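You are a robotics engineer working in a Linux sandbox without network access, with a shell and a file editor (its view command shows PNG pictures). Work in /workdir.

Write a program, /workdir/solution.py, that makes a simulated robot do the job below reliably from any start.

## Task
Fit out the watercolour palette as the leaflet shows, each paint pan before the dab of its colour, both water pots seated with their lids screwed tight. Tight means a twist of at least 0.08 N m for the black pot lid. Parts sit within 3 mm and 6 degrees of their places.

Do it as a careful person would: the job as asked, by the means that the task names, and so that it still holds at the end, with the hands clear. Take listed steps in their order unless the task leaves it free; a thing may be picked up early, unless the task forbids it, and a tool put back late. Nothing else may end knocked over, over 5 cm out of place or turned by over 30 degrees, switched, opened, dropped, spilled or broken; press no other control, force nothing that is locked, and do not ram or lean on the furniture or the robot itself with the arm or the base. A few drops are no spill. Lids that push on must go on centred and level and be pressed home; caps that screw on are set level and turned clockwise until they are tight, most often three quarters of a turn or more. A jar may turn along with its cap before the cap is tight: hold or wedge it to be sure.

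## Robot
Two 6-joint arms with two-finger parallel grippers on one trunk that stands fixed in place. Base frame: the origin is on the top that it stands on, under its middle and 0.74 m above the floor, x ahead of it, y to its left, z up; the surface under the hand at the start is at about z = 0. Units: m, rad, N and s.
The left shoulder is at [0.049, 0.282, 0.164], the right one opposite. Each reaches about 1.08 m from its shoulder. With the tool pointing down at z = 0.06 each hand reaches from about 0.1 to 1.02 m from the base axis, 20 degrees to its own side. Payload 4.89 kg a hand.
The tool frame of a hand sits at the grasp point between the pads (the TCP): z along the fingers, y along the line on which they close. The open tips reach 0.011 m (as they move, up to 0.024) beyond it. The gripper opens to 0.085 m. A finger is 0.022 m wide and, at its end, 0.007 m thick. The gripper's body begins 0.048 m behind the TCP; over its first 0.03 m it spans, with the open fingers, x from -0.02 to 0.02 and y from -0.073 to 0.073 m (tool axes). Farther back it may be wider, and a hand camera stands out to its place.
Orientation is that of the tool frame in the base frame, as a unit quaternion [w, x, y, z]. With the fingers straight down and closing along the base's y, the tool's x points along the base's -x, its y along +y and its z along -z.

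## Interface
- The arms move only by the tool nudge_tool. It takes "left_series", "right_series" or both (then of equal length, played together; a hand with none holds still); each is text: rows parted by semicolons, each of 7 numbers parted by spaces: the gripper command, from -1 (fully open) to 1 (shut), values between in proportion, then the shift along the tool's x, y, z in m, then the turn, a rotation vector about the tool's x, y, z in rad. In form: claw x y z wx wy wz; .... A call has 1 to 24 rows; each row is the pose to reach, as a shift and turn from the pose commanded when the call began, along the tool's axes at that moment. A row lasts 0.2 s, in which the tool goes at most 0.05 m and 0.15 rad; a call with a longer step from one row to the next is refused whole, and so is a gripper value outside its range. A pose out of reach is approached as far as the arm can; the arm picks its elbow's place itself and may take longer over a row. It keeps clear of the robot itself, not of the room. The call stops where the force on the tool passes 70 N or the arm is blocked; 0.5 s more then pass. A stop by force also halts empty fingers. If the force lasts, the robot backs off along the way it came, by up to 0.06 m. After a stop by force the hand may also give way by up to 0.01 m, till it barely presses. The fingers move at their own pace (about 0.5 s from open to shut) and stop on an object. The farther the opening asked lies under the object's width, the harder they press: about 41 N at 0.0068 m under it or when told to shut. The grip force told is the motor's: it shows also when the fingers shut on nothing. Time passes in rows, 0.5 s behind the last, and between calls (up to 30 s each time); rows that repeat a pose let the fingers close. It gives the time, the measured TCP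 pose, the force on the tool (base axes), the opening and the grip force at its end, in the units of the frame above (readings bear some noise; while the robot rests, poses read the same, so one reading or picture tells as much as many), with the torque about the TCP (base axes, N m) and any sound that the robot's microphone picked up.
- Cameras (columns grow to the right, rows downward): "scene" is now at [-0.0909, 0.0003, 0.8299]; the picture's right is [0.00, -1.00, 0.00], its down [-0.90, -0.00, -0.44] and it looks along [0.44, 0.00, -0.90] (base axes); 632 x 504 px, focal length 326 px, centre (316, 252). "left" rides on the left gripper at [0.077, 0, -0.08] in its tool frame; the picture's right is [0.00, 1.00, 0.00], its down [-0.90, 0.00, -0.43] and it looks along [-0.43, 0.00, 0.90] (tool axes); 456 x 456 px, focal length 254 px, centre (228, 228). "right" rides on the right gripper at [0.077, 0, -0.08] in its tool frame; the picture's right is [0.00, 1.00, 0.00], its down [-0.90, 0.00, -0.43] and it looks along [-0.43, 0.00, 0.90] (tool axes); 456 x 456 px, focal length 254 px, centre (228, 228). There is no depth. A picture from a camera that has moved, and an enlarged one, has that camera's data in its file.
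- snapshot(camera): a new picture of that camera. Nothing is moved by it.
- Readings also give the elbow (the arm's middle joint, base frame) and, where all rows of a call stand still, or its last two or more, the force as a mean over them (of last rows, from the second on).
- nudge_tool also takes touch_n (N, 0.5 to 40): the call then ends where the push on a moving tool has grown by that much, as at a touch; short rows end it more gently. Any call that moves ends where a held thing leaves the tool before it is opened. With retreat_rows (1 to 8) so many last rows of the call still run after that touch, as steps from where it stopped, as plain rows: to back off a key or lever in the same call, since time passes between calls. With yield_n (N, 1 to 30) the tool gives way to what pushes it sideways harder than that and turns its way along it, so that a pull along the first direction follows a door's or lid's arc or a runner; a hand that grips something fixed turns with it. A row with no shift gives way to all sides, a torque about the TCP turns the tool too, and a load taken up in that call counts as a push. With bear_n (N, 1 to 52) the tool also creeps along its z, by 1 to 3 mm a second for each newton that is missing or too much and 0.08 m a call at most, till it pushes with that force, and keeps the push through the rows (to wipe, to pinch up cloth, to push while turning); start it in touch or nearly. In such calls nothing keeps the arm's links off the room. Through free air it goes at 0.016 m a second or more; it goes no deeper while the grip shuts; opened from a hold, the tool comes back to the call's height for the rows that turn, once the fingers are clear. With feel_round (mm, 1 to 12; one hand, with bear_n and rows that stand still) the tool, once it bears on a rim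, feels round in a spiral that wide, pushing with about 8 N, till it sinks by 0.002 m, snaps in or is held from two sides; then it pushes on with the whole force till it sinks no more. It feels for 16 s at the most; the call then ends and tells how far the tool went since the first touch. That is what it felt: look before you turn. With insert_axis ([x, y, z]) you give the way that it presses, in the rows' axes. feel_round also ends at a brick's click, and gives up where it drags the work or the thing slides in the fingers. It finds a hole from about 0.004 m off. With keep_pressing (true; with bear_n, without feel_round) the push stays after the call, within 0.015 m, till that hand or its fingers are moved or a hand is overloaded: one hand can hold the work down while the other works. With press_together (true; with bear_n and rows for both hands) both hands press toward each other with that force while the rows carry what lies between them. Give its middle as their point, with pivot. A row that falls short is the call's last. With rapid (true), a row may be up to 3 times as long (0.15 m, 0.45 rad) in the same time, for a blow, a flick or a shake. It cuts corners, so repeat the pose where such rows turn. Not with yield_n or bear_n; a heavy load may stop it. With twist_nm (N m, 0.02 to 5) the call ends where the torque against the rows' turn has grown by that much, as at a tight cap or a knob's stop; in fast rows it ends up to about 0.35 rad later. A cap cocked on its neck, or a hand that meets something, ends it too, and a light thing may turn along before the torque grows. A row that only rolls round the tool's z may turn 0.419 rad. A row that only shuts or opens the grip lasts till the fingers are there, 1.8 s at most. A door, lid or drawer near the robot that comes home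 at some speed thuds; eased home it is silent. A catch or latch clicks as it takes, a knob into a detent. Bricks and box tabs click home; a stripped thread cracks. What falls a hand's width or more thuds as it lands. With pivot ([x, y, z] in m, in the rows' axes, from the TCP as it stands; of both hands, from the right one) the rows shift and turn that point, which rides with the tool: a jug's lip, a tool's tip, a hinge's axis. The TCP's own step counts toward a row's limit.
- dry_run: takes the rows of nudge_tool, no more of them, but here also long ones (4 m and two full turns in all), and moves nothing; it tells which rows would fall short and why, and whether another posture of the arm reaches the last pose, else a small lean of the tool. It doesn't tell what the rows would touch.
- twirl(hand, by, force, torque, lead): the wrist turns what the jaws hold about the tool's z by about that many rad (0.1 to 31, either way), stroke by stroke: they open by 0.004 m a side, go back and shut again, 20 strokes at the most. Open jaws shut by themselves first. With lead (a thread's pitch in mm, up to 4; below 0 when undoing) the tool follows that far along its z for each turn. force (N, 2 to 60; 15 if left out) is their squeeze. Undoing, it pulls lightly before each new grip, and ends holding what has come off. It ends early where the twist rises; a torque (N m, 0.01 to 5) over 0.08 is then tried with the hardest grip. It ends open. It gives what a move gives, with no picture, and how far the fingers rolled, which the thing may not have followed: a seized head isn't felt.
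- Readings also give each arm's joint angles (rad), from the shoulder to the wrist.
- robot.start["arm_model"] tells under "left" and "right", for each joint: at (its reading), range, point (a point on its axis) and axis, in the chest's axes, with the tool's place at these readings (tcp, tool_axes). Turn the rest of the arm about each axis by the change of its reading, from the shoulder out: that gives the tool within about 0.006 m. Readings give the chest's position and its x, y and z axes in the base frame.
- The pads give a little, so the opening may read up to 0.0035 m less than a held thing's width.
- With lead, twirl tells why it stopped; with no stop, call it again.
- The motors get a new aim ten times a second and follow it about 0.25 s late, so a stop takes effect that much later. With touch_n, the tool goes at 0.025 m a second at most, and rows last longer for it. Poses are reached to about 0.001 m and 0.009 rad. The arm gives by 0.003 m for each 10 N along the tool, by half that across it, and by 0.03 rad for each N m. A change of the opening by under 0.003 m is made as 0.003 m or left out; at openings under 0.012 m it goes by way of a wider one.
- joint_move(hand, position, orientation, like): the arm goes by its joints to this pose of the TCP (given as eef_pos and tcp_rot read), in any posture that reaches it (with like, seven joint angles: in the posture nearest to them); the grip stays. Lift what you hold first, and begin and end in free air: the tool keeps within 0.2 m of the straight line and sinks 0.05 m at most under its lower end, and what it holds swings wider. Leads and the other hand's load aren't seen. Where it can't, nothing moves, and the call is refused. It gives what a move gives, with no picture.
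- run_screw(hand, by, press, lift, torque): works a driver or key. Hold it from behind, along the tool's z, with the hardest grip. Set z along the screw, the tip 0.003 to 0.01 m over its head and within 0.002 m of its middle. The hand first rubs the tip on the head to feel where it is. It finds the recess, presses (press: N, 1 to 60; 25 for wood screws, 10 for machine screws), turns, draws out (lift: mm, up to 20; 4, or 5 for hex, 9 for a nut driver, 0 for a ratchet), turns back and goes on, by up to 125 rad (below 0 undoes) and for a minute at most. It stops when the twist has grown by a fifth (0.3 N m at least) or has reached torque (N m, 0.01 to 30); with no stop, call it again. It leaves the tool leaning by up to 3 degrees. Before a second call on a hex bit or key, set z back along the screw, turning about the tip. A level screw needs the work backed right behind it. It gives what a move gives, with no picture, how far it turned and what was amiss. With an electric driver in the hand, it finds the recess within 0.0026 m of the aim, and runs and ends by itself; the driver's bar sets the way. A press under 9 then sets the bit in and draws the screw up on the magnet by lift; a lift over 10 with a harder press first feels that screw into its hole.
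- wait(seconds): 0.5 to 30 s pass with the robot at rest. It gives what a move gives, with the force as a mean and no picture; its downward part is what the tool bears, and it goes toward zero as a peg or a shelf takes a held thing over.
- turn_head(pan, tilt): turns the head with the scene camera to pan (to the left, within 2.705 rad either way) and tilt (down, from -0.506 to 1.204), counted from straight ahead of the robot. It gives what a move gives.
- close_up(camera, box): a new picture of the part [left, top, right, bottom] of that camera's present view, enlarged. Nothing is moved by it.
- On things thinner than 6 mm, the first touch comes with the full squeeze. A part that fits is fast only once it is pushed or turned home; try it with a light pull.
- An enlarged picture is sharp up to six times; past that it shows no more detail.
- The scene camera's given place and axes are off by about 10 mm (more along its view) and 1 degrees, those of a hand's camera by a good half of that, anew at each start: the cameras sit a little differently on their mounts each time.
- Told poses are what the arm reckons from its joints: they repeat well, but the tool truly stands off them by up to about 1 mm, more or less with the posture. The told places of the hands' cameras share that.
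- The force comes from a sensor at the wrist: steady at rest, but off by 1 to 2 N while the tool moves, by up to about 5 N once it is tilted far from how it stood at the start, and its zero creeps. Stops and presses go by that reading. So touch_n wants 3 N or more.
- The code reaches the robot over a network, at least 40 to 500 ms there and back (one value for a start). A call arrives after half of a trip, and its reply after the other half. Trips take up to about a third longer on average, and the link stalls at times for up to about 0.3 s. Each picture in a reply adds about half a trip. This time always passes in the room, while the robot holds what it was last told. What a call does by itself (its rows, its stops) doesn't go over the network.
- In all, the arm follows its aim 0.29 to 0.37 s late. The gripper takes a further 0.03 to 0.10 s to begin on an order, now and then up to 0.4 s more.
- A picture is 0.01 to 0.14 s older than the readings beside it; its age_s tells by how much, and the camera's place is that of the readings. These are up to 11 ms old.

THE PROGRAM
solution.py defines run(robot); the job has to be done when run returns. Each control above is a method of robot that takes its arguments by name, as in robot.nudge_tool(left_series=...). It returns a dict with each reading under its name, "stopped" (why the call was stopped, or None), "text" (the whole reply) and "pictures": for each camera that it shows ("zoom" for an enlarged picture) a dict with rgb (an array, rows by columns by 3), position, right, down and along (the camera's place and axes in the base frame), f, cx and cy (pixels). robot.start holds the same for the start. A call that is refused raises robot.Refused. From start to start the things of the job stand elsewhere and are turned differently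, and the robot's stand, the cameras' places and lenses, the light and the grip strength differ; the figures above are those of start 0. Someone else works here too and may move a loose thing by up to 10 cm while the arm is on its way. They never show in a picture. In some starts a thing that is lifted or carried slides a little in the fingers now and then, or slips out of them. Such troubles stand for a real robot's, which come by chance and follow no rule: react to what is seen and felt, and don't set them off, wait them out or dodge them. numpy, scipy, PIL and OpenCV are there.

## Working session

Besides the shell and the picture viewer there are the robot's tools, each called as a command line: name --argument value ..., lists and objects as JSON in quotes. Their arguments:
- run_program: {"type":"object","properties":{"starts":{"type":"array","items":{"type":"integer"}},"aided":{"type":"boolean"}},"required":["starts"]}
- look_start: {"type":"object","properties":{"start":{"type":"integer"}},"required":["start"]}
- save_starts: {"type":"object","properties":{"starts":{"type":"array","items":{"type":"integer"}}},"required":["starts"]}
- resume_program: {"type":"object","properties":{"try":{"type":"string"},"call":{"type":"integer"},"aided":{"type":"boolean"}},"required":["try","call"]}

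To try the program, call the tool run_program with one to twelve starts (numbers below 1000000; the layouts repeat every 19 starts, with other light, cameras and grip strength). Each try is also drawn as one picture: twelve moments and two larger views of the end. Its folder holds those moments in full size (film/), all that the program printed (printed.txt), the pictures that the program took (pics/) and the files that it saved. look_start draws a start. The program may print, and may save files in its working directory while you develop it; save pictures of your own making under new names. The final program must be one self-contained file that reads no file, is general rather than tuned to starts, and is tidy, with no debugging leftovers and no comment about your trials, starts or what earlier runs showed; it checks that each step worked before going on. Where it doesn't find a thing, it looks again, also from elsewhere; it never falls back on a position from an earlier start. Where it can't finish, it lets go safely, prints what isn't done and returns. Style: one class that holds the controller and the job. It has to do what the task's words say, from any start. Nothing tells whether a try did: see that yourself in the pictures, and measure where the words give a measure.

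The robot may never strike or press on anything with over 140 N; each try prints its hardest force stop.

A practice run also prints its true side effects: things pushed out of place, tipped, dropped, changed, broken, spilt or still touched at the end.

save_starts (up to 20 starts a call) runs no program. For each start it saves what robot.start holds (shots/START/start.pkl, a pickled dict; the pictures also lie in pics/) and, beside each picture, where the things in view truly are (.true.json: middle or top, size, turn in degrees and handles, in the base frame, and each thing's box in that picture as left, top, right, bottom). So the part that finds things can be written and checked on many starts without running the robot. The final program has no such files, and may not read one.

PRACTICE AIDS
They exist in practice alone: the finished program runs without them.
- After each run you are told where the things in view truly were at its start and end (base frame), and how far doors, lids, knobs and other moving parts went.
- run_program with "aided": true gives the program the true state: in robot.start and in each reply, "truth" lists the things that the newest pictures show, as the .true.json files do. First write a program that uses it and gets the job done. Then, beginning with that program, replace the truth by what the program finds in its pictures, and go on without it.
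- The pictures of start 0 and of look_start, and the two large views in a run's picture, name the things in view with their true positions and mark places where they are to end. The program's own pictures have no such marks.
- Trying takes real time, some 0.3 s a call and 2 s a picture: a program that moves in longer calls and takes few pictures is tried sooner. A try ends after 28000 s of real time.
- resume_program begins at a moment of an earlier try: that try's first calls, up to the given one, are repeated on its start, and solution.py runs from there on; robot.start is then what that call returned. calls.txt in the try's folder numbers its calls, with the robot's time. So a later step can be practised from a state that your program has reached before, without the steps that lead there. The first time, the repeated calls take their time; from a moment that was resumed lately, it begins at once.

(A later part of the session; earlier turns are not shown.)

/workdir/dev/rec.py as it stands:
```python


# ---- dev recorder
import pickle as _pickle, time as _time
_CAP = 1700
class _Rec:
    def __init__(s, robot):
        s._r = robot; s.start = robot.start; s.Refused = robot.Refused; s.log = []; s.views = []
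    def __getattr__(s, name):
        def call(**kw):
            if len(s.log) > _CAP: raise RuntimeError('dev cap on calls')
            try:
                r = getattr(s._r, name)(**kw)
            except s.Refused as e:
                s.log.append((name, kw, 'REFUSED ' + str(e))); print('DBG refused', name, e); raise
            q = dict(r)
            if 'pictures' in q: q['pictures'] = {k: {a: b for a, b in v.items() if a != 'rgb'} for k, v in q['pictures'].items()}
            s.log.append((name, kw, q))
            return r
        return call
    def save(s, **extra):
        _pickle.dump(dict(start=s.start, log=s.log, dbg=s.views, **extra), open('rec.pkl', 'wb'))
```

```bash
cd /workdir && for s in 168 163; do echo == $s; grep -E "INJECT|FAILED|STOP|SOUND|STOCK|NONE|confirm|STAGE|cpu|PLAN (lid|red|blue|mix)" runs/031_start$s/log.txt | grep -v "go FAILED" | cut -c1-200 | sed -n 5,45p; done
```

```text
== 168
  666 #444 INJECT pot at [317.38 -86.94  88.78] row 4
  670 #446   holds FAILED 0.036 0.0243 at [307.4 -24.7  88.8]
  687 #468 STOCK [ 0.31 -0.02  0.01] r0.13 views 3 cpu 1 gone [] new 1 ['pot@[ 327 -138   28] tilt 0 ag 0.85 ev 0.24'] missing {}
  724 #491 PLAN lid of water pot 1 try 1 lid@[ 304 -181   17] tilt 0 right cost 0.52 w 0.037 lean 0/0 
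  835 #545 PLAN lid of water pot 2 try 1 lid@[ 225 -111   16] tilt 1 right cost 0.52 w 0.037 lean 1/0 
  947 #600 PLAN red brush try 1 brush@[ 198 -221   23] tilt 0 right cost 0.12 w 0.012 lean 14/14 
  961 #610 INJECT brush at [ 216.24 -201.21   88.44] row 2
  965 #612   holds FAILED 0.012 0.0 at [ 225.  -118.4   87.8]
  985 #635 STOCK [ 0.22 -0.12  0.01] r0.19 views 3 cpu 36 gone [] new 1 ['brush@[ 185 -220   24] tilt 12 ag 0.95 ev 0.38'] missing {}
  985 #635 PLAN red brush try 2 brush@[ 185 -220   24] tilt 12 right cost 0.75 w 0.012 lean 16/24 
 1030 #644 INJECT brush at [ 200.41 -216.22   99.66] row 1
 1034 #646   holds FAILED 0.012 0.0 at [ 210.3 -147.9   99.9]
 1053 #668 STOCK [ 0.2  -0.15  0.01] r0.19 views 3 cpu 82 gone [] new 1 ['brush@[ 194 -207   28] tilt 6 ag 0.67 ev 0.16'] missing {'brush': np.int64(1)}
 1102 #690 STOCK [ 0.19 -0.21  0.01] r0.06 views 3 cpu 24 gone ['brush@[ 194 -207   28] tilt 6'] new 0 [] missing {'brush': np.int64(1)}
 1146 #712 STOCK [ 0.2  -0.15  0.01] r0.20 views 3 cpu 88 gone [] new 0 [] missing {'brush': np.int64(1)}
 1200 #736 confirm pan@[312 182  22] tilt 0 paint pan 8 ag 0.60 n 113 d[0. 0. 0.] r[0. 0. 0.]
 1200 #736 STOCK [0.35 0.39 0.01] r0.22 views 3 cpu 92 gone [] new 0 [] missing {'brush': np.int64(1)}
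 1250 #759 STOCK [ 0.31 -0.25  0.01] r0.22 views 3 cpu 94 gone [] new 1 ['brush@[ 200 -214   27] tilt 7 ag 0.64 ev 0.14'] missing {'brush': np.int64(1)}
 1303 #783 STOCK [0.3  0.09 0.01] r0.20 views 3 cpu 107 gone [] new 0 [] missing {'brush': np.int64(1)}
 1352 #805 STOCK [0.22 0.5  0.01] r0.20 views 3 cpu 77 gone [] new 0 [] missing {'brush': np.int64(1)}
 1401 #826 STOCK [0.22 0.2  0.01] r0.20 views 3 cpu 100 gone [] new 1 ['brush@[399 177  18] tilt 0 ag 0.75 ev 0.12'] missing {'brush': np.int64(1)}
 1453 #850 STOCK [ 0.22 -0.2   0.01] r0.20 views 3 cpu 81 gone ['brush@[ 200 -214   27] tilt 7'] new 1 ['brush@[ 197 -212   28] tilt 6 ag 0.66 ev 0.15'] missing {'brush': np.int64(1)}
 1503 #872 STOCK [ 0.22 -0.5   0.01] r0.20 views 3 cpu 65 gone [] new 0 [] missing {'brush': np.int64(1)}
 1554 #895 STOCK [0.48 0.5  0.01] r0.20 views 3 cpu 54 gone [] new 0 [] missing {'brush': np.int64(1)}
 1602 #916 STOCK [0.48 0.2  0.01] r0.20 views 3 cpu 63 gone ['brush@[399 177  18] tilt 0'] new 0 [] missing {'brush': np.int64(1)}
 1654 #940 STOCK [ 0.48 -0.2   0.01] r0.20 views 3 cpu 85 gone [] new 0 [] missing {'brush': np.int64(1)}
 1695 #954 STOCK [ 0.48 -0.5   0.01] r0.20 views 2 cpu 17 gone [] new 0 [] missing {'brush': np.int64(1)}
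 1695 #954 PLAN red brush try 3 brush@[ 197 -212   28] tilt 6 right cost 2.29 w 0.012 lean 50/40 STAGE [ 0.34 -0.23  0.04] tilt 17
 1695 #954   pick FAILED
 1695 #954 PLAN red brush try 4 brush@[ 197 -212   28] tilt 6 left cost 0.61 w 0.012 lean 39/18 STAGE [ 0.34 -0.23  0.04] tilt 17
 1725 #960   pick FAILED
 1725 #960 PLAN red brush try 5 brush@[ 193 -222   28] tilt 6 right cost 1.00 w 0.012 lean 16/10 
 1737 #966   pick FAILED
 1737 #966 PLAN red brush try 6 brush@[ 203 -228   28] tilt 6 NONE
 1759 #989 confirm brush@[ 203 -228   28] tilt 6 None ag 0.40 n 391 d[0. 0. 0.] r[0. 0. 0.]
 1759 #989 STOCK [ 0.2  -0.23  0.01] r0.19 views 3 cpu 97 gone ['brush@[ 203 -228   28] tilt 6'] new 0 [] missing {'brush': np.int64(1)}
 1805 #1010 STOCK [ 0.2  -0.23  0.01] r0.20 views 3 cpu 94 gone [] new 0 [] missing {'brush': np.int64(1)}
 1857 #1033 confirm pan@[313 215  23] tilt 0 paint pan 7 ag 0.60 n 283 d[0. 0. 0.] r[0. 0. 0.]
 1857 #1033 confirm pan@[313 182  23] tilt 0 paint pan 8 ag 0.64 n 121 d[0. 0. 0.] r[0. 0. 0.]
 1857 #1033 confirm pan@[372 215  22] tilt 4 paint pan 1 ag 0.75 n 278 d[-0.77  0.21 -0.26] r[ 1.9 -4.   1.6]
 1857 #1033 STOCK [0.35 0.39 0.01] r0.22 views 3 cpu 97 gone [] new 0 [] missing {'brush': np.int64(1)}
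== 163
  301 #202 PLAN paint pan 6 try 1 pan@[211 414  17] tilt 0 left cost 1.88 w 0.032 lean 40/40 STAGE [0.32 0.27 0.02] tilt 0
  641 #421   holds FAILED 0.036 0.0304 at [ 265.7 -133.5   89.8]
  642 #423 INJECT pot at [ 463.05 -144.94  110.  ] row 5
  647 #426 INJECT pot at [454.4   50.25 110.33] row 4
  678 #454 STOCK [ 0.47 -0.3   0.01] r0.13 views 3 cpu 5 gone [] new 0 [] missing {'pot': np.int64(1)}
  704 #475 STOCK [ 0.47 -0.3   0.01] r0.20 views 3 cpu 10 gone [] new 0 [] missing {'pot': np.int64(1)}
  733 #498 STOCK [0.35 0.3  0.01] r0.22 views 3 cpu 10 gone [] new 0 [] missing {'pot': np.int64(1)}
  764 #521 confirm pot@[ 335 -131   30] tilt 0 water pot 1 ag 0.41 n 217 d[0. 0. 0.] r[0. 0. 0.]
  764 #521 STOCK [ 0.36 -0.33  0.01] r0.22 views 3 cpu 12 gone [] new 0 [] missing {'pot': np.int64(1)}
  798 #542 confirm pot@[ 335 -131   30] tilt 0 water pot 1 ag 0.34 n 364 d[0. 0. 0.] r[0. 0. 0.]
  798 #542 STOCK [ 0.26 -0.02  0.01] r0.20 views 3 cpu 12 gone ['pot@[ 335 -131   30] tilt 0'] new 2 ['pot@[ 337 -130   32] tilt 8 ag 0.92 ev 0.34', 'pot@[433 -45  18] tilt 90 ag 0.88 ev 0.12'] missin
  873 #588 PLAN water pot 2 try 3 pot@[433 -45  18] tilt 90 right cost 1.73 w 0.036 lean 50/40 STAGE [ 0.46 -0.14  0.02] tilt 0
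  956 #632 PLAN lid of water pot 1 try 1 lid@[ 389 -258   17] tilt 1 right cost 0.52 w 0.037 lean 1/0 
  968 #641 INJECT lid at [ 334.55 -136.01   90.81] row 5
  972 #643   holds FAILED 0.037 0.0248 at [ 334.6 -136.5   90.7]
  990 #665 STOCK [ 0.33 -0.14  0.01] r0.13 views 3 cpu 3 gone [] new 1 ['lid@[ 364 -191   14] tilt 156 ag 0.84 ev 0.21'] missing {}
  990 #665 PLAN lid of water pot 1 try 2 lid@[ 364 -191   14] tilt 156 right cost 0.70 w 0.037 lean 15/10 STAGE [ 0.4  -0.25  0.02] tilt 180
 1024 #684 PLAN lid of water pot 1 try 3 lid@[ 396 -246   17] tilt 179 right cost 2.27 w 0.037 lean 60/30 STAGE [ 0.34 -0.18  0.02] tilt 90
 1056 #703 PLAN lid of water pot 1 try 4 lid@[ 347 -180   18] tilt 90 NONE cpu 3.0
 1076 #724 STOCK [ 0.35 -0.18  0.01] r0.13 views 3 cpu 1 gone [] new 0 [] missing {}
 1076 #724 PLAN lid of water pot 1 try 7 lid@[ 347 -181   18] tilt 89 right cost 2.03 w 0.037 lean 19/38 STAGE [ 0.4  -0.25  0.02] tilt 32 cpu 1.0
 1112 #744 PLAN lid of water pot 1 try 8 lid@[ 405 -246   17] tilt 0 right cost 0.52 w 0.037 lean 0/0 
 1226 #800 PLAN lid of water pot 2 try 1 lid@[ 363 -354   17] tilt 1 right cost 0.52 w 0.037 lean 1/0 
 1342 #858 PLAN red brush try 1 brush@[ 243 -321   23] tilt 0 right cost 0.13 w 0.012 lean 14/14 
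 1356 #867 INJECT brush at [ 228.44 -118.26   88.44] row 6
 1360 #869   holds FAILED 0.012 0.0 at [214.4 -28.4  88.8]
 1379 #891 STOCK [ 0.21 -0.03  0.01] r0.19 views 3 cpu 107 gone [] new 1 ['brush@[ 163 -185   24] tilt 14 ag 0.67 ev 0.13'] missing {'brush': np.int64(1)}
 1426 #912 STOCK [ 0.16 -0.18  0.01] r0.06 views 3 cpu 33 gone ['brush@[ 163 -185   24] tilt 14'] new 1 ['brush@[ 165 -193   22] tilt 6 ag 0.74 ev 0.21'] missing {'brush': np.int64(1)}
 1475 #933 STOCK [ 0.21 -0.03  0.01] r0.20 views 3 cpu 117 gone ['brush@[ 165 -193   22] tilt 6'] new 1 ['brush@[351  51  19] tilt 1 ag 0.69 ev 0.13'] missing {'brush': np.int64(1)}
 1526 #957 STOCK [0.35 0.3  0.01] r0.22 views 3 cpu 88 gone [] new 0 [] missing {'brush': np.int64(1)}
 1577 #981 STOCK [ 0.36 -0.33  0.01] r0.22 views 3 cpu 96 gone [] new 0 [] missing {'brush': np.int64(1)}
 1626 #1003 STOCK [ 0.26 -0.03  0.01] r0.20 views 3 cpu 99 gone ['brush@[351  51  19] tilt 1'] new 1 ['brush@[351  67  19] tilt 2 ag 0.75 ev 0.15'] missing {'brush': np.int64(1)}
 1676 #1026 STOCK [0.22 0.5  0.01] r0.20 views 3 cpu 66 gone [] new 0 [] missing {'brush': np.int64(1)}
 1725 #1047 STOCK [0.22 0.2  0.01] r0.20 views 3 cpu 81 gone ['brush@[351  67  19] tilt 2'] new 1 ['brush@[349  50  24] tilt 0 ag 0.70 ev 0.15'] missing {'brush': np.int64(1)}
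 1776 #1070 STOCK [ 0.22 -0.2   0.01] r0.20 views 3 cpu 89 gone [] new 1 ['brush@[ 165 -196   23] tilt 4 ag 0.65 ev 0.15'] missing {'brush': np.int64(1)}
 1822 #1091 STOCK [ 0.22 -0.5   0.01] r0.20 views 3 cpu 57 gone [] new 0 [] missing {'brush': np.int64(1)}
 1872 #1114 STOCK [0.48 0.5  0.01] r0.20 views 3 cpu 39 gone [] new 0 [] missing {'brush': np.int64(1)}
 1920 #1135 STOCK [0.48 0.2  0.01] r0.20 views 3 cpu 47 gone ['brush@[349  50  24] tilt 0'] new 0 [] missing {'brush': np.int64(1)}
 1970 #1158 STOCK [ 0.48 -0.2   0.01] r0.20 views 3 cpu 62 gone [] new 0 [] missing {'brush': np.int64(1)}
 2015 #1174 STOCK [ 0.48 -0.5   0.01] r0.20 views 2 cpu 16 gone [] new 0 [] missing {'brush': np.int64(1)}
 2015 #1174 PLAN red brush try 2 brush@[ 165 -196   23] tilt 4 right cost 1.46 w 0.012 lean 36/23 STAGE [ 0.39 -0.29  0.04] tilt 17
```

```bash
cd /workdir; ls; ls keep dev src; wc -l src/*.py solution.py keep/sol_a.py; cat dev/build.sh; cat dev/inj.py
```

```text
__pycache__
dev
keep
mont.py
pics
runs
shots
solution.py
src
start0
dev:
a1.py
a2.py
a3.py
a4.py
b0.py
b1.py
b2.py
b3.py
b4.py
ba.py
base.py
build.sh
c1.py
c2.py
chk.py
chk2.py
d1.py
dbg.py
e1.py
e2.py
e3.py
ed.py
f1.py
fp.py
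g1.py
g2.py
h1.py
h2.py
h3.py
h4.py
h5.py
hy.py
hz0.py
hz1.py
hz2.py
hz3.py
inj.py
k1.py
l1.py
l2.py
l3.py
l4.py
l5.py
l6.py
l7.py
m1.py
m2.py
m3.py
mkwalls.py
off.py
p1.py
p2.py
p3.py
q1.py
q2.py
q3.py
q4.py
rec.py
s1.py
s10.py
s2.py
s3.py
s4.py
s5.py
s6.py
s7.py
s8.py
s9.py
show.py
t1.py
t2.py
v.py
vis0.py
w1.py
w2.py
x1.py
x2.py
x3.py
y1.py
z1.py

keep:
sol_a.py

src:
00_head.py
10_vision.py
20_motion.py
30_setup.py
40_detect.py
45_stock.py
50_plan.py
60_handle.py
70_job.py
   266 src/00_head.py
   202 src/10_vision.py
   266 src/20_motion.py
   161 src/30_setup.py
   179 src/40_detect.py
   121 src/45_stock.py
   180 src/50_plan.py
   275 src/60_handle.py
    99 src/70_job.py
  1912 solution.py
  1749 keep/sol_a.py
  5410 total
#!/bin/bash
cd /workdir
if [ "$1" = final ]; then cat src/*.py > solution.py; else cat src/*.py dev/rec.py dev/x2.py $2 > solution.py; fi
python -c "import py_compile; py_compile.compile('solution.py', doraise=True)" && wc -l solution.py

# ---- dev fault injection: let a carried part go at a random row
_R = np.random.default_rng(); _S.drops = {}
_P = dict(pan=0.05, pot=0.4, lid=0.5, brush=0.4, dish=0.3)
@_wrap('play')
def _(job, f, hand, poses, opening=None, **k):
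    load = job.load
    if load and not k and len(poses) > 6 and opening is not None and _R.random() < _P[load.part.kind] and _S.drops.get(load.part.kind, 0) < 2 and np.linalg.norm((poses[-1] - poses[0])[:2, 3]) > 0.1:
        _S.drops[load.part.kind] = _S.drops.get(load.part.kind, 0) + 1
        poses = list(poses)[:18]; n = int(_R.integers(1, len(poses)))
        poses = poses[:n + 3]
        (key, text), = job.series(hand, poses, opening).items(); rows = [r.split() for r in text.split(';')]
        for r in rows[n:]: r[0] = f"{np.clip(1 - 2 * (load.width + 0.008) / FULL_OPENING, -1, 1):.4f}"
        _log(job, f"INJECT {load.part.kind} at {poses[n][:3, 3] * 1000} row {n}"); print('inject', load.part.kind)
        try:
            job.reading.update(job.robot.nudge_tool(**{key: ';'.join(' '.join(r) for r in rows)}))
        except job.robot.Refused:
            return f(hand, poses, opening)
        job.aim[hand] = job.measured(hand)
        f(hand, [job.aim[hand]] * 2, opening)
        return "left the tool"
    return f(hand, poses, opening, **k)
```

```bash
cd /workdir; cat src/00_head.py src/10_vision.py src/20_motion.py
```

```text
"""Fits out the watercolour palette: paint pans, water pots, lids, brushes and dishes.

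Every part is found by fitting an edge model of it to the pictures. Grasps and
paths are planned against a height map of what has been found.
"""
import itertools
from functools import partial
from types import SimpleNamespace

import cv2
import numpy as np
from scipy.optimize import least_squares, linear_sum_assignment
from scipy.spatial.transform import Rotation

X, Y, Z = np.eye(3)
NONE = np.zeros(3)
DOWN = np.diag([-1.0, 1.0, -1.0])
TURNED_OVER = np.diag([-1.0, 1.0, -1.0, 1.0])
SIDE = {"left": 1, "right": -1}
OTHER = {"left": "right", "right": "left"}

# The robot.
ARM_BASE = np.array([0.06, 0.42, 0.164])
UPPER_ARM, FOREARM, WRIST_OFFSET, WRIST_LINK, HAND_LENGTH = 0.425, 0.392, 0.134, 0.1, 0.242
ELBOW_LIMIT, ROLL_LIMIT = 2.80, 2.88
FULL_OPENING = 0.085
ROW_SHIFT, ROW_TURN, MAX_ROWS = 0.047, 0.143, 24
ROBOT_FEET = [(0.06, 0.42, 0.08, 0.1), (0.06, -0.42, 0.08, 0.1), (-0.01, 0, 0.06, 0.9)]  # x, y, radius, top
MAST = [((0, 0, 0), (-0.09, 0, 0.8), 0.02), ((-0.01, 0, 0), (-0.01, 0, 0.035), 0.045)]  # two ends and a radius
SELF_MARGIN, WALL_MARGIN = 0.035, 0.012
PARKING = {"left": np.array([0.50, 0.40, 0.40]), "right": np.array([0.55, -0.30, 0.42])}
ROOMY_SPOTS = np.array([[0.38, 0.28, 0], [0.42, 0.02, 0]])  # toward which the left hand makes its detours

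# The furnishings. The palette's frame lies in the middle of its top face. Walls rise at the table's far and right edges.
TABLE_SIZE, WALL_SIDES = (0.850, 1.238), (X, -Y)
TABLE_SPOTS = [np.array([x, y, 0]) for x in (0.22, 0.48) for y in (0.5, 0.2, -0.2, -0.5)]
PALETTE_SIZE, PALETTE_TOP = (0.296, 0.220), 0.020
MAT_SIZE, MAT_TOP = (0.300, 0.260), 0.009
LEAFLET_WIDTH, LEAFLET_SLOPE, LEAFLET_LEAN = 0.420, 0.297, 0.55
PAN_PITCH = 0.033
PAN_PLACES = [(-0.128 + PAN_PITCH * column, 0.072 - 0.060 * row) for row in range(2) for column in range(6)]
DAB_OFFSET = 0.026
STRIP_SIZE, STRIP_PLACES = (0.198, 0.014), [(-0.0455, y + DAB_OFFSET, 0) for _, y in PAN_PLACES[::6]]
POT_PLACES = [(0.112, 0.074), (0.112, 0.004)]
DISH_PLACES = [(0.044, -0.072), (0.110, -0.072)]
BRUSH_PLACES = {"red": (-0.068, -0.052), "blue": (-0.068, -0.088)}
REST_OFFSET, REST_FLOOR, REST_TOP = 0.026, 0.008, 0.016

# The parts: their boxes, and how deep they sit in their places.
SIZE = {
    "pan": np.array([0.021, 0.032, 0.015]),
    "pot": np.array([0.036, 0.036, 0.038]),
    "lid": np.array([0.037, 0.037, 0.015]),
    "dish": np.array([0.050, 0.050, 0.018]),
    "brush": np.array([0.145, 0.012, 0.012]),
}
STOCK = {"pan": 12, "pot": 2, "lid": 2, "dish": 2, "brush": 2}
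SEAT_DEPTH = {"pan": 0.005, "pot": 0.009, "dish": 0.004, "brush": -REST_FLOOR}
SEAT_SHIFT, SEAT_SLIDE, SEAT_TURN, SEAT_TILT = 0.0023, 0.0017, np.radians(4.5), np.radians(2.8)
POCKETED = ("pan", "pot", "dish")
POT_BODY, FERRULE = 0.026, 0.044
TALLEST_PART = 0.047
PALEST_PAINT = 0.85  # every paint is darker than this share of white in one of its colours

# The lids' thread. The twist is what a lid is tightened to, with a margin over the 0.08 N m asked.
THREAD_PITCH, THREAD_TRAVEL, TIGHT_TWIST = 0.003, 0.0048, 0.13
STROKE, STROKE_ROW, LAST_STEP, LAST_STEPS = 2.4, 0.12, 0.04, 15

# Handling. A grip's depth is how far the finger tips reach past the part's middle.
GRIP_DEPTHS = {"pan": (0.005, 0.0025, 0.0007, -0.001, -0.0025, -0.004), "pot": (0.008, 0.005, 0.002, -0.001, -0.004),
               "lid": (0.0035, 0.0015, -0.001, -0.0035), "dish": (0.003, 0.001, -0.001, -0.004), "brush": (0.009, 0.0065, 0.004, 0.002)}
RIM_HEIGHT = {"pan": 0.0022, "pot": 0.003, "lid": 0.0025, "dish": 0.0008}  # a part that bears this high has missed its pocket
SEATING_PUSH = 8
GRIP_PLAY, SQUEEZE, HOVER = 0.009, 0.012, 0.045
MOST_TRIES, MOST_SETBACKS, ROUNDS = 24, 6, 3

# The leeway of a fit for a thing that stands level: shifts in m, then turns in rad.
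LEVEL = (1, 1, 1e-5, 1e-5, 1e-5, 1)

# The height map.
MAP_CORNER, MAP_CELL, MAP_SHAPE = np.array([-0.2, -0.9]), 0.002, (600, 1000)


def unit(vector):
    return vector / np.maximum(np.linalg.norm(vector, axis=-1, keepdims=True), 1e-12)


def turn(vector):
    return Rotation.from_rotvec(vector).as_matrix()


def turn_vector(matrix):
    return Rotation.from_matrix(matrix).as_rotvec()


def wrap(angle):
    return (angle + np.pi) % (2 * np.pi) - np.pi


def angle_between(first, second):
    return np.arccos(np.clip(np.dot(first, second), -1, 1))


def swing(start, end):
    """The shortest rotation vector that takes one unit vector to another."""
    return unit(np.cross(start, end)) * angle_between(start, end)


def frame(position, rotation=np.eye(3)):
    pose = np.eye(4)
    pose[:3, :3], pose[:3, 3] = rotation, position
    return pose


def inverse(pose):
    return frame(-pose[:3, :3].T @ pose[:3, 3], pose[:3, :3].T)


def shifted(pose, shift):
    return frame(pose[:3, 3] + shift, pose[:3, :3])


def carry(pose, points):
    return np.asarray(points) @ pose[:3, :3].T + pose[:3, 3]


def gap(pose, other):
    """The distance and the angle between two poses."""
    return np.linalg.norm((pose - other)[:3, 3]), np.linalg.norm(turn_vector(pose[:3, :3].T @ other[:3, :3]))


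def rod_distances(points, starts, spans):
    """For each of many cases, the distances from some points to some straight lines between two ends."""
    lengths = (spans ** 2).sum(2)[:, None] + 1e-9
    along = points @ spans.transpose(0, 2, 1) - (starts * spans).sum(2)[:, None]
    direct = (points ** 2).sum(2)[..., None] - 2 * points @ starts.transpose(0, 2, 1) + (starts ** 2).sum(2)[:, None]
    share = np.clip(along / lengths, 0, 1)
    return np.sqrt(np.maximum(direct - share * (2 * along - share * lengths), 0))


def grid(*axes):
    return np.stack(np.meshgrid(*axes, indexing="ij"), -1).reshape(-1, len(axes))


def span(half, step):
    """Evenly spaced values from -half to half."""
    return np.linspace(-half, half, 2 * int(round(half / step)) + 1)


def sample(image, pixels):
    """Bilinear samples of an image at a two-dimensional array of pixels; zero outside it."""
    return cv2.remap(image, np.ascontiguousarray(pixels, np.float32), None, cv2.INTER_LINEAR)


# An edge model is an array with one row for each point on an edge: its place, the
# edge's direction, the normals of the two faces that meet there, the direction of its
# brighter side where that is known, and a radius. With a radius, the point lies on the
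# axis of something round and stands for its outline.

def edge_line(start, end, step, face=NONE, other_face=NONE, bright=NONE):
    start, end = np.array(start, float), np.array(end, float)
    count = max(2, round(np.linalg.norm(end - start) / step))
    points = start + np.outer((np.arange(count) + 0.5) / count, end - start)
    return np.c_[points, np.tile(np.r_[unit(end - start), face, other_face, bright, 0], (count, 1))]


def edge_rectangle(middle, size, step, face=Z, wall=0, bright=0):
    """A level rectangle. Wall and bright count outward; a wall of 0 is a flat mark."""
    edges = []
    for out, along in ((X, Y), (-X, Y), (Y, X), (-Y, X)):
        centre, half = np.array(middle) + out * np.r_[size, 0] / 2, along * np.r_[size, 0] / 2
        edges.append(edge_line(centre - half, centre + half, step, face, wall * out if wall else face, bright * out))
    return np.vstack(edges)


def edge_oval(middle, radii, count, face=Z, wall=0, bright=0):
    angles = (np.arange(count) + 0.5) * 2 * np.pi / count
    radii = np.r_[np.broadcast_to(radii, 2), 0]
    out = np.c_[np.cos(angles), np.sin(angles), np.zeros(count)]
    faces = np.tile(face, (count, 1))
    return np.c_[middle + out * radii, unit(np.cross(Z, out) * radii), faces,
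                 wall * out if wall else faces, bright * out, np.zeros(count)]


def edge_box(size, bottom, top, step):
    edges = [edge_rectangle(top * Z, size, step, Z, 1, -1), edge_rectangle(bottom * Z, size, step, -Z, 1)]
    for x, y in grid([-1, 1], [-1, 1]):
        corner = np.array([x * size[0], y * size[1], 0]) / 2
        edges.append(edge_line(corner + bottom * Z, corner + top * Z, step, x * X, y * Y))
    return np.vstack(edges)


def edge_round(heights, radii, step):
    """The two outlines of a shape that is round about z."""
    edges = np.vstack([edge_line(heights[0] * Z, heights[-1] * Z, step), edge_line(heights[-1] * Z, heights[0] * Z, step)])
    edges[:, 15] = np.interp(edges[:, 2], heights, radii)
    return edges


def posed(model, pose):
    edges = model.copy()
    edges[:, :15] = (model[:, :15].reshape(-1, 3) @ pose[:3, :3].T).reshape(-1, 15)
    edges[:, :3] += pose[:3, 3]
    return edges


def edge_models():
    palette = [edge_rectangle(NONE, PALETTE_SIZE, 0.006, Z, 1)]
    palette += [edge_rectangle(place, STRIP_SIZE, 0.005, bright=-1) for place in STRIP_PLACES]
    dabs = [edge_oval((x, y + DAB_OFFSET, 0), (0.01233, 0.0053), 14, bright=1) for x, y in PAN_PLACES]
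    pockets = [edge_rectangle((x, y, 0), (0.0237, 0.0347), 0.006, bright=1) for x, y in PAN_PLACES]
    pockets += [edge_rectangle((x, y, 0), (0.039, 0.039), 0.004, bright=1) for x, y in POT_PLACES]
    pockets += [edge_oval((x, y, 0), 0.0264, 40, bright=1) for x, y in DISH_PLACES]
    sheet = edge_rectangle(LEAFLET_SLOPE / 2 * X, (LEAFLET_SLOPE, LEAFLET_WIDTH), 0.008)

    pan = [edge_box(SIZE["pan"][:2], -0.0075, 0.0075, 0.0025),
           edge_rectangle(0.0075 * Z, SIZE["pan"][:2] - 0.002, 0.002, bright=1)]
    pot = [edge_box(SIZE["pot"][:2], -0.019, POT_BODY - 0.019, 0.004), edge_round((0.011, 0.019), (0.015, 0.015), 0.003),
           edge_oval(0.019 * Z, 0.015, 36, bright=-1), edge_oval(0.019 * Z, 0.0124, 36, bright=1)]
    dish = [edge_oval(0.0083 * Z, 0.0249, 60, Z, 1, -1), edge_oval(0.009 * Z, 0.0223, 60, bright=1),
            edge_oval(-0.007 * Z, 0.025, 50, -Z, 1), edge_round((-0.007, 0.008), (0.025, 0.025), 0.003)]
    lid = [edge_oval(0.0079 * Z, 0.0178, 60, Z, 1), edge_oval(-0.0069 * Z, 0.0186, 44, -Z, 1),
           edge_oval(-0.0073 * Z, 0.0154, 30, -Z), edge_round((-0.0075, 0.0065), (0.0189, 0.0189), 0.003)]
    brush = [edge_round((-0.0725, -0.0425, 0.034), (0.0025, 0.006, 0.006), 0.002),
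             edge_oval(0.034 * Z, 0.006, 40, NONE, 1), edge_oval(0.0545 * Z, 0.0031, 20, NONE, 1),
             edge_oval(-0.0725 * Z, 0.0025, 16, NONE, 1)]
    return {
        "board": np.vstack(palette),
        "palette": np.vstack(palette + dabs),
        "pockets": np.vstack(palette + dabs + pockets),
        "mat": edge_rectangle(NONE, MAT_SIZE, 0.008, Z, 1, -1),
        "table": edge_rectangle(NONE, TABLE_SIZE, 0.02),
        "leaflet": posed(sheet, frame(0.005 * Z, turn((LEAFLET_LEAN - np.pi / 2) * Y))),
        "pan": np.vstack(pan),
        "pot": np.vstack(pot),
        "dish": np.vstack(dish),
        "lid": np.vstack(lid),
        "brush": posed(np.vstack(brush), frame(NONE, turn(np.pi / 2 * Y))),
    }


class PaletteJob:
    """The controller of both arms and the job that it does with them."""

    def __init__(self, robot):
        self.robot = robot
        self.reading = dict(robot.start)
        self.models = edge_models()
        self.aim = {hand: self.measured(hand) for hand in SIDE}
        self.opening = {hand: FULL_OPENING for hand in SIDE}
        self.mount = {hand: inverse(self.told_camera(robot.start["pictures"][hand])) @ self.aim[hand] for hand in SIDE}
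        self.correction = {camera: np.eye(4) for camera in ("left", "right", "scene")}
        self.palette = self.leaflet = None
        self.mats = {}
        self.walls = []
        self.cradles = []
        self.parts = []
        self.slots = []
        self.stock = dict(STOCK)
        self.load = None
        self.failures = []
        self.phantoms = []
        self.surveyed = []
        self.parked = {hand: True for hand in SIDE}
        self.grips = {kind: self.possible_grips(kind) for kind in SIZE}

    # ----------------------------------------------------------------- pictures

    @staticmethod
    def told_camera(picture):
        axes = np.array([picture["right"], picture["down"], picture["along"]]).T
        return frame(picture["position"], Rotation.from_matrix(axes).as_matrix())

    @staticmethod
    def project(view, points):
        local = (points - view.pose[:3, 3]) @ view.pose[:3, :3]
        return local[..., :2] / np.maximum(local[..., 2:], 1e-3) * view.focal + view.centre

    @staticmethod
    def joined(images, axis):
        """Joins images, evening out their exposures."""
        gains = [1.0]
        for before, after in zip(images, images[1:]):
            gains.append(gains[-1] * np.median((before.take(-1, axis) + 1) / (after.take(0, axis) + 1)))
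        return np.concatenate([image * np.float32(gain / np.mean(gains)) for image, gain in zip(images, gains)], axis)

    def make_view(self, camera, pictures):
        """One view from rows of pictures that adjoin each other."""
        first = pictures[0][0]
        rows = [self.joined([picture["rgb"].astype(np.float32) for picture in row], 1) for row in pictures]
        rgb = self.joined(rows, 0)
        told = self.told_camera(first)
        view = SimpleNamespace(
            camera=camera, told=told, pose=told @ self.correction[camera], focal=first["f"],
            centre=np.array([first["cx"], first["cy"]]) - 0.5, fields={},
            image=cv2.GaussianBlur(rgb, (0, 0), 0.7), clear=np.ones(rgb.shape[:2], np.float32))
        if camera != "scene":
            view.tool = told @ self.mount[camera]
            view.opening = self.reading[f"{camera}_gripper_width"]
        return view

    def photo(self, camera, points=None, tiles=1):
        """A picture of the whole view, or an enlarged one (tiles by tiles) of the given points."""
        if points is None:
            reply = self.robot.snapshot(camera=camera)
            return self.make_view(camera, [[reply["pictures"][camera]]])
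        whole = self.robot.start["pictures"][camera]
        told = self.told_camera(whole) if camera == "scene" else self.aim[camera] @ inverse(self.mount[camera])
        if camera == "scene":
            told = self.head_camera
        lens = SimpleNamespace(pose=told @ self.correction[camera], focal=whole["f"], centre=(whole["cx"], whole["cy"]))
        full = np.array(whole["rgb"].shape[1::-1])
        pixels = np.clip(self.project(lens, points), 0, full)
        share = np.clip((np.ptp(pixels, axis=0) / full).max() / tiles, 1 / 6, 1 / tiles)
        size = (full * share).astype(int)
        corner = np.clip((pixels.min(0) + pixels.max(0) - size * tiles) / 2, 0, full - size * tiles).astype(int)
        boxes = [[np.r_[corner + size * (i, j), corner + size * (i + 1, j + 1)].tolist() for i in range(tiles)] for j in range(tiles)]
        return self.make_view(camera, [[self.robot.close_up(camera=camera, box=box)["pictures"]["zoom"] for box in row] for row in boxes])

    def hide(self, view, points):
        """Marks the outline of a solid that stands in the way as not to be looked at."""
        hull = cv2.convexHull(np.clip(self.project(view, points), -2e4, 2e4).astype(np.int32))
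< truncated lines 323-485 >
...hort), key=lambda vector: np.linalg.norm(vector - turned))
            rows.append(np.r_[claw, step[:3, 3], turned])
        return {f"{hand}_series": ";".join(" ".join(f"{value:.5f}" for value in row) for row in rows)}

    def play(self, hand, poses, opening=None, **options):
        """Runs the hand through the poses, one a row. Returns why it was stopped, or None."""
        if opening is not None:
            self.opening[hand] = opening
        poses = list(poses)
        while poses:
            rows = MAX_ROWS
            while max(np.linalg.norm(turn_vector(self.aim[hand][:3, :3].T @ pose[:3, :3])) for pose in poses[:rows]) > 3.0:
                rows -= 1
            now, poses = poses[:rows], poses[rows:]
            reply = self.robot.nudge_tool(**self.series(hand, now, self.opening[hand]), **options)
            self.reading.update(reply)
            short = np.linalg.norm(self.measured(hand)[:3, 3] - now[-1][:3, 3]) > 0.01
            if reply["stopped"] or short:
                self.aim[hand] = self.measured(hand)
                return reply["stopped"] or "fell short"
            self.aim[hand] = now[-1]
        return None

    def settle(self, hand):
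        """Waits until the hand stands still, and counts further moves from where it then is."""
        for _ in range(6):
            before = self.measured(hand)
            self.reading.update(self.robot.wait(seconds=0.5))
            if np.abs(self.measured(hand) - before)[:3].max(0) @ (0.1, 0.1, 0.1, 1) < 0.0008:
                break
        self.aim[hand] = self.measured(hand)

    @staticmethod
    def posture(hand, poses):
        """How the arm stands at a pose, or at each of many, and whether it gets there. Its joints count from its base."""
        side, across, axis = SIDE[hand], poses[..., :3, 0], poses[..., :3, 2]
        wrist = poses[..., :3, 3] - HAND_LENGTH * axis - ARM_BASE * (1, side, 1)
        distance = np.hypot(wrist[..., 0], wrist[..., 1])
        heading = np.arctan2(wrist[..., 1], wrist[..., 0]) + side * np.arcsin(WRIST_OFFSET / np.maximum(distance, WRIST_OFFSET))
        ahead = np.stack([np.cos(heading), np.sin(heading), 0 * heading], -1)
        link = unit(np.cross(axis, np.cross(Z, ahead)))
        joint = wrist - WRIST_LINK * link
        out, up = (joint * ahead).sum(-1), joint[..., 2]
        bend = np.arccos(np.clip((out ** 2 + up ** 2 - UPPER_ARM ** 2 - FOREARM ** 2) / (2 * UPPER_ARM * FOREARM), -1, 1))
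        lean = (np.arctan2(out, up) - np.arctan2(FOREARM * np.sin(bend), UPPER_ARM + FOREARM * np.cos(bend)))[..., None]
        roll = np.arctan2((np.cross(link, across) * axis).sum(-1), -(link * across).sum(-1))
        fine = (distance > WRIST_OFFSET + 0.03) & (0.32 < bend) & (bend < ELBOW_LIMIT) & (np.abs(roll) < ROLL_LIMIT)
        return SimpleNamespace(heading=heading, roll=roll, fine=fine, inward=side * np.cross(ahead, Z), joint=joint, wrist=wrist,
                               elbow=UPPER_ARM * (np.sin(lean) * ahead + np.cos(lean) * Z))

    def limbs(self, hand, poses, opening):
        """The rods that make up an arm from its foot to its finger tips, each as two ends and a radius."""
        arm, base = self.posture(hand, poses), ARM_BASE * (1, SIDE[hand], 1)
        inward, elbow, joint = arm.inward, arm.elbow, arm.joint
        links = [(-0.164 * Z, -0.125 * Z, 0.0755), (-0.1 * Z, 0.02 * Z, 0.06), (0.038 * inward, 0.158 * inward, 0.06),
                 (0.138 * inward, 0.138 * inward + 0.94 * elbow, 0.05), (elbow + 0.027 * inward, elbow + 0.147 * inward, 0.055),
                 (elbow + 0.007 * inward, joint - 0.127 * inward, 0.038), (joint - 0.147 * inward, joint - 0.007 * inward, 0.04),
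                 (joint, arm.wrist, 0.04)]
        crossbars = [(0.072, 0, -0.106, 0.01), (0, 0.037 + 0.27 * opening, -0.062, 0.006),
                     (0, opening / 2 + 0.008, 0, -0.002), (0, opening / 2 + 0.002, 0.026, -0.015)]
        gripper = [(-0.26 * Z, -0.088 * Z, 0.042)] + [((x, -y, z), (x, y, z), radius) for x, y, z, radius in crossbars]
        return ([(base + start, base + end, radius) for start, end, radius in links]
                + [(poses[..., :3, :] @ np.r_[start, 1], poses[..., :3, :] @ np.r_[end, 1], radius) for start, end, radius in gripper])

    def elbow_room(self, hand, poses, opening):
        """For each pose, the arm's spare room toward itself, the mast, the other arm where it is parked, and the walls."""
        own = self.limbs(hand, poses, opening)
        rods = own + MAST + self.limbs(OTHER[hand], frame(PARKING[OTHER[hand]], DOWN), FULL_OPENING)
        starts, ends = (np.stack(np.broadcast_arrays(*(rod[k] for rod in rods)), 1).astype(np.float32) for k in (0, 1))
        radii, spans = np.float32([rod[2] for rod in rods]), ends - starts
        room = np.full(len(poses), np.inf)
        for index in range(3, len(own)):
            apart = np.r_[:min(index - 2, 6), len(own):len(rods)]
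            points = starts[:, [index]] + np.float32(span(0.5, 0.25) + 0.5)[:, None] * spans[:, [index]]
            gaps = rod_distances(points, starts[:, apart], spans[:, apart]) - radii[apart] - SELF_MARGIN
            walls = [(wall.level - points @ wall.outward).min(1) for wall in self.walls]
            room = np.minimum(room, np.min([gaps.min((1, 2))] + walls, axis=0) - radii[index])
        return room

    def bearing(self, hand, pose):
        """The tool's lean and its yaw, the latter counted the way that the wrist can turn."""
        lean = swing(-Z, pose[:3, 2])
        upright = turn(-lean) @ pose[:3, :3] @ DOWN
        yaw = np.arctan2(upright[1, 0], upright[0, 0])
        posture = self.posture(hand, pose)
        near = posture.heading + posture.roll
        return np.r_[lean, near + wrap(yaw - near)]

    def glide(self, hand, start, end, step=ROW_SHIFT):
        """The rows of an eased move that keeps the wrist away from the arm's own base."""
        bearings = self.bearing(hand, start), self.bearing(hand, end)
        base = ARM_BASE * (1, SIDE[hand], 1)

        def wrist_offset(pose):
            return (pose[:3, 3] - HAND_LENGTH * pose[:3, 2] - base) * (1, 1, 0)

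        nearest = min(np.linalg.norm(wrist_offset(start)), np.linalg.norm(wrist_offset(end)), 0.3)

        def at(share):
            bearing = bearings[0] + share * (bearings[1] - bearings[0])
            pose = frame(start[:3, 3] + share * (end[:3, 3] - start[:3, 3]), turn(bearing[:3]) @ turn(bearing[3] * Z) @ DOWN)
            offset = wrist_offset(pose)
            return shifted(pose, unit(offset) * max(0, nearest - np.linalg.norm(offset)))

        rows = max(np.linalg.norm(end[:3, 3] - start[:3, 3]) / step, np.linalg.norm(bearings[1] - bearings[0]) / ROW_TURN)
        for count in itertools.count(int(rows) + 1):
            paces = np.ones(count + 1)
            paces[[0, -1]] = 0.5
            poses = [start] + [at(share) for share in np.cumsum(paces) / paces.sum()]
            moves = [inverse(before) @ after for before, after in zip(poses, poses[1:])]
            if all(np.linalg.norm(move[:3, 3]) < 0.049 and np.trace(move[:3, :3]) > 1 + 2 * np.cos(0.147) for move in moves):
                return poses[1:]

    def in_reach(self, hand, poses, opening):
        """Asks the robot whether the arm can follow the poses without meeting the robot itself."""
        picks = np.unique(np.linspace(0, len(poses) - 1, min(len(poses), MAX_ROWS)).round().astype(int))
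        try:
            reply = self.robot.dry_run(**self.series(hand, [poses[k] for k in picks], opening))
        except self.robot.Refused:
            return False
        return "fall short" not in reply["text"]

    # ------------------------------------------------------------------ the room

    @staticmethod
    def outline(kind):
        """Points whose hull is a part's solid."""
        half = SIZE[kind] / 2
        if kind in ("lid", "dish"):
            return np.vstack([edge_oval(z * Z, half[0], 16)[:, :3] for z in (-half[2], half[2])])
        return grid([-1, 1], [-1, 1], [-1, 1]) * half

    @staticmethod
    def filling(kind):
        """Points spread through a part's box."""
        return grid(*(span(half, min(half, 0.012)) for half in SIZE[kind] / 2))

    @staticmethod
    def cells(points):
        return np.clip(((points[..., :2] - MAP_CORNER.astype(np.float32)) / MAP_CELL).astype(np.int32), 0, np.array(MAP_SHAPE) - 1)

    def height_map(self, parts):
        """The heights of the furnishings and of the given parts."""
        heights = np.zeros(MAP_SHAPE, np.float32)

        def block(points):
            cells = self.cells(points)
            low, high = cells.min(0), cells.max(0) + 1
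            patch = np.zeros(high - low, np.float32)
            cv2.fillConvexPoly(patch, cv2.convexHull((cells - low)[:, ::-1].astype(np.int32)), float(points[:, 2].max()))
            area = heights[low[0]:high[0], low[1]:high[1]]
            np.maximum(area, patch, out=area)

        def slab(pose, x, y, length, width, top):
            block(carry(pose, grid([x - length / 2, x + length / 2], [y - width / 2, y + width / 2], [top])))

        for x, y, radius, top in ROBOT_FEET:
            block(edge_oval((x, y, top), radius, 16)[:, :3])
        for mat in self.mats.values():
            slab(mat, 0, 0, *MAT_SIZE, 0)
        slab(self.palette, 0, 0, *PALETTE_SIZE, 0)
        rests = self.cradles + [self.palette @ frame((x, y, 0)) for x, y in BRUSH_PLACES.values()]
        for rest, way in itertools.product(rests, (-1, 1)):
            slab(rest, way * REST_OFFSET, 0, 0.008, 0.020, REST_TOP)
        depth, top = LEAFLET_SLOPE * np.sin(LEAFLET_LEAN), LEAFLET_SLOPE * np.cos(LEAFLET_LEAN)
        for share in np.linspace(0, 1, 21):
            slab(self.leaflet, depth, 0, 2 * depth * (1 - share) + 0.02, LEAFLET_WIDTH + 0.02, share * top + 0.015)
        for wall in self.walls:
            slab(frame(wall.level * wall.outward, turn(swing(X, wall.outward))), 0.1, 0, 0.2, 1.8, 2.0)
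        for part in parts:
            block(carry(part.pose, self.outline(part.kind)))
        return heights

    def others(self, *parts):
        return [other for other in self.parts if all(other is not part for part in parts)]

    def hand_points(self, opening):
        """Points on the fingers, and points on the rest of the hand, in the tool's frame."""
        half, tip = opening / 2, self.tip_length(opening)
        fingers = [grid(span(0.011, 0.0055), half + np.array([0, 0.004, 0.0075]), tip - np.array([0, 0.007, 0.015, 0.024]))]
        body = [grid(span(0.014, 0.014), half + np.array([0, 0.007, 0.014]), [tip - 0.032]),
                grid(span(0.015, 0.015), half + np.array([0, 0.014, 0.028]), [tip - 0.044]),
                grid(span(0.02, 0.02), [0, 0.02, 0.04, 0.056, 0.073], [-0.048, -0.078]),
                grid([0.04, 0.06, 0.08, 0.098], [0, 0.024], [-0.068, -0.09, -0.115])]
        body += [edge_oval(z * Z, radius, 12)[:, :3] for z, radius in ((-0.08, 0.04), (-0.13, 0.042), (-0.18, 0.045), (-0.24, 0.06), (-0.29, 0.05))]
        return [np.vstack([points, points * (1, -1, 1)]) for points in (np.vstack(fingers), np.vstack(body))]

    def headroom(self, heights, poses, points):
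        """For each pose, how far the points that ride on the tool stay above the height map at the least."""
        poses = np.asarray(poses, np.float32).reshape(-1, 4, 4)
        world = points.astype(np.float32) @ poses[:, :3, :3].transpose(0, 2, 1) + poses[:, None, :3, 3]
        cells = self.cells(world)
        return (world[..., 2] - heights[cells[..., 0], cells[..., 1]]).min(1)

    @staticmethod
    def widened(heights, margin):
        size = 2 * int(round(margin / MAP_CELL)) + 1
        return cv2.dilate(heights, cv2.getStructuringElement(cv2.MORPH_ELLIPSE, (size, size)))

    @staticmethod
    def stopovers(hand, start, goal):
        """Lists of poses to pass through between two poses, the lowest first: straight over, or round by a roomy spot."""
        low = min(start[2, 3], goal[2, 3])
        for lift in (0, 0.01, 0.02, 0.03, 0.045, 0.07, 0.11, 0.17, 0.3):
            raised = [shifted(pose, max(0, low + lift - pose[2, 3]) * Z) for pose in (start, goal)]
            yield raised
            for detour, spot in itertools.product((0.06, 0.14, 0.3), ROOMY_SPOTS * (1, SIDE[hand], 1)):
                pulls = [(spot - pose[:3, 3]) * (1, 1, 0) for pose in raised]
                aside = [shifted(pose, unit(pull) * min(np.linalg.norm(pull), detour)) for pose, pull in zip(raised, pulls)]
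                yield [raised[0], *aside, raised[1]]
                if lift:
                    yield aside

    def routes(self, hand, start, goal, opening, heights, points):
        """Ways up, across and down to the goal that clear the height map, the walls and the robot."""
        heights = self.widened(heights, 0.008)
        if np.linalg.norm((goal - start)[:2, 3]) > 0.03:
            heights = np.maximum(heights, TALLEST_PART)
        ends = min(self.headroom(heights, [start, goal], points).min(), 0.005) - 0.002
        tightest = min(self.elbow_room(hand, np.array([start, goal]), opening).min(), 0.004) - 0.002
        for stops in self.stopovers(hand, start, goal):
            legs, clearances = list(zip([start] + stops, stops + [goal])), [ends] + [0.005] * (len(stops) - 1) + [ends]
            if all(self.headroom(heights, self.glide(hand, *leg, step=0.012), points).min() > least for leg, least in zip(legs, clearances)):
                poses = np.array([pose for leg in legs if not np.allclose(*leg) for pose in self.glide(hand, *leg)] + [goal])
                if self.posture(hand, poses).fine.all() and self.elbow_room(hand, poses, opening).min() > tightest:
                    yield poses

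    def go(self, hand, goal, opening=None):
        """Takes the hand, with what it holds, to a pose through free air. Returns whether it got there."""
        opening = self.opening[hand] if opening is None else opening
        if not self.posture(hand, goal).fine or self.elbow_room(hand, goal[None], opening)[0] < 0:
            return False
        if not self.parked[OTHER[hand]] and not self.park(OTHER[hand]):
            return False
        return self.travel(hand, goal, opening)

    def travel(self, hand, goal, opening):
        points = self.hand_points(opening) + self.hand_points(self.reading[f"{hand}_gripper_width"])
        if self.load is not None:
            points.append(carry(inverse(self.load.grip), self.filling(self.load.part.kind)))
        heights = self.height_map(self.others(self.load and self.load.part))
        for poses in itertools.islice(self.routes(hand, self.aim[hand], goal, opening, heights, np.vstack(points)), 9):
            if self.in_reach(hand, poses, opening):
                self.parked[hand] = False
                return self.play(hand, poses, opening) is None
        return False

    def park(self, hand):
        self.parked[hand] = self.travel(hand, frame(PARKING[hand], DOWN), self.opening[hand])
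        return self.parked[hand]
```

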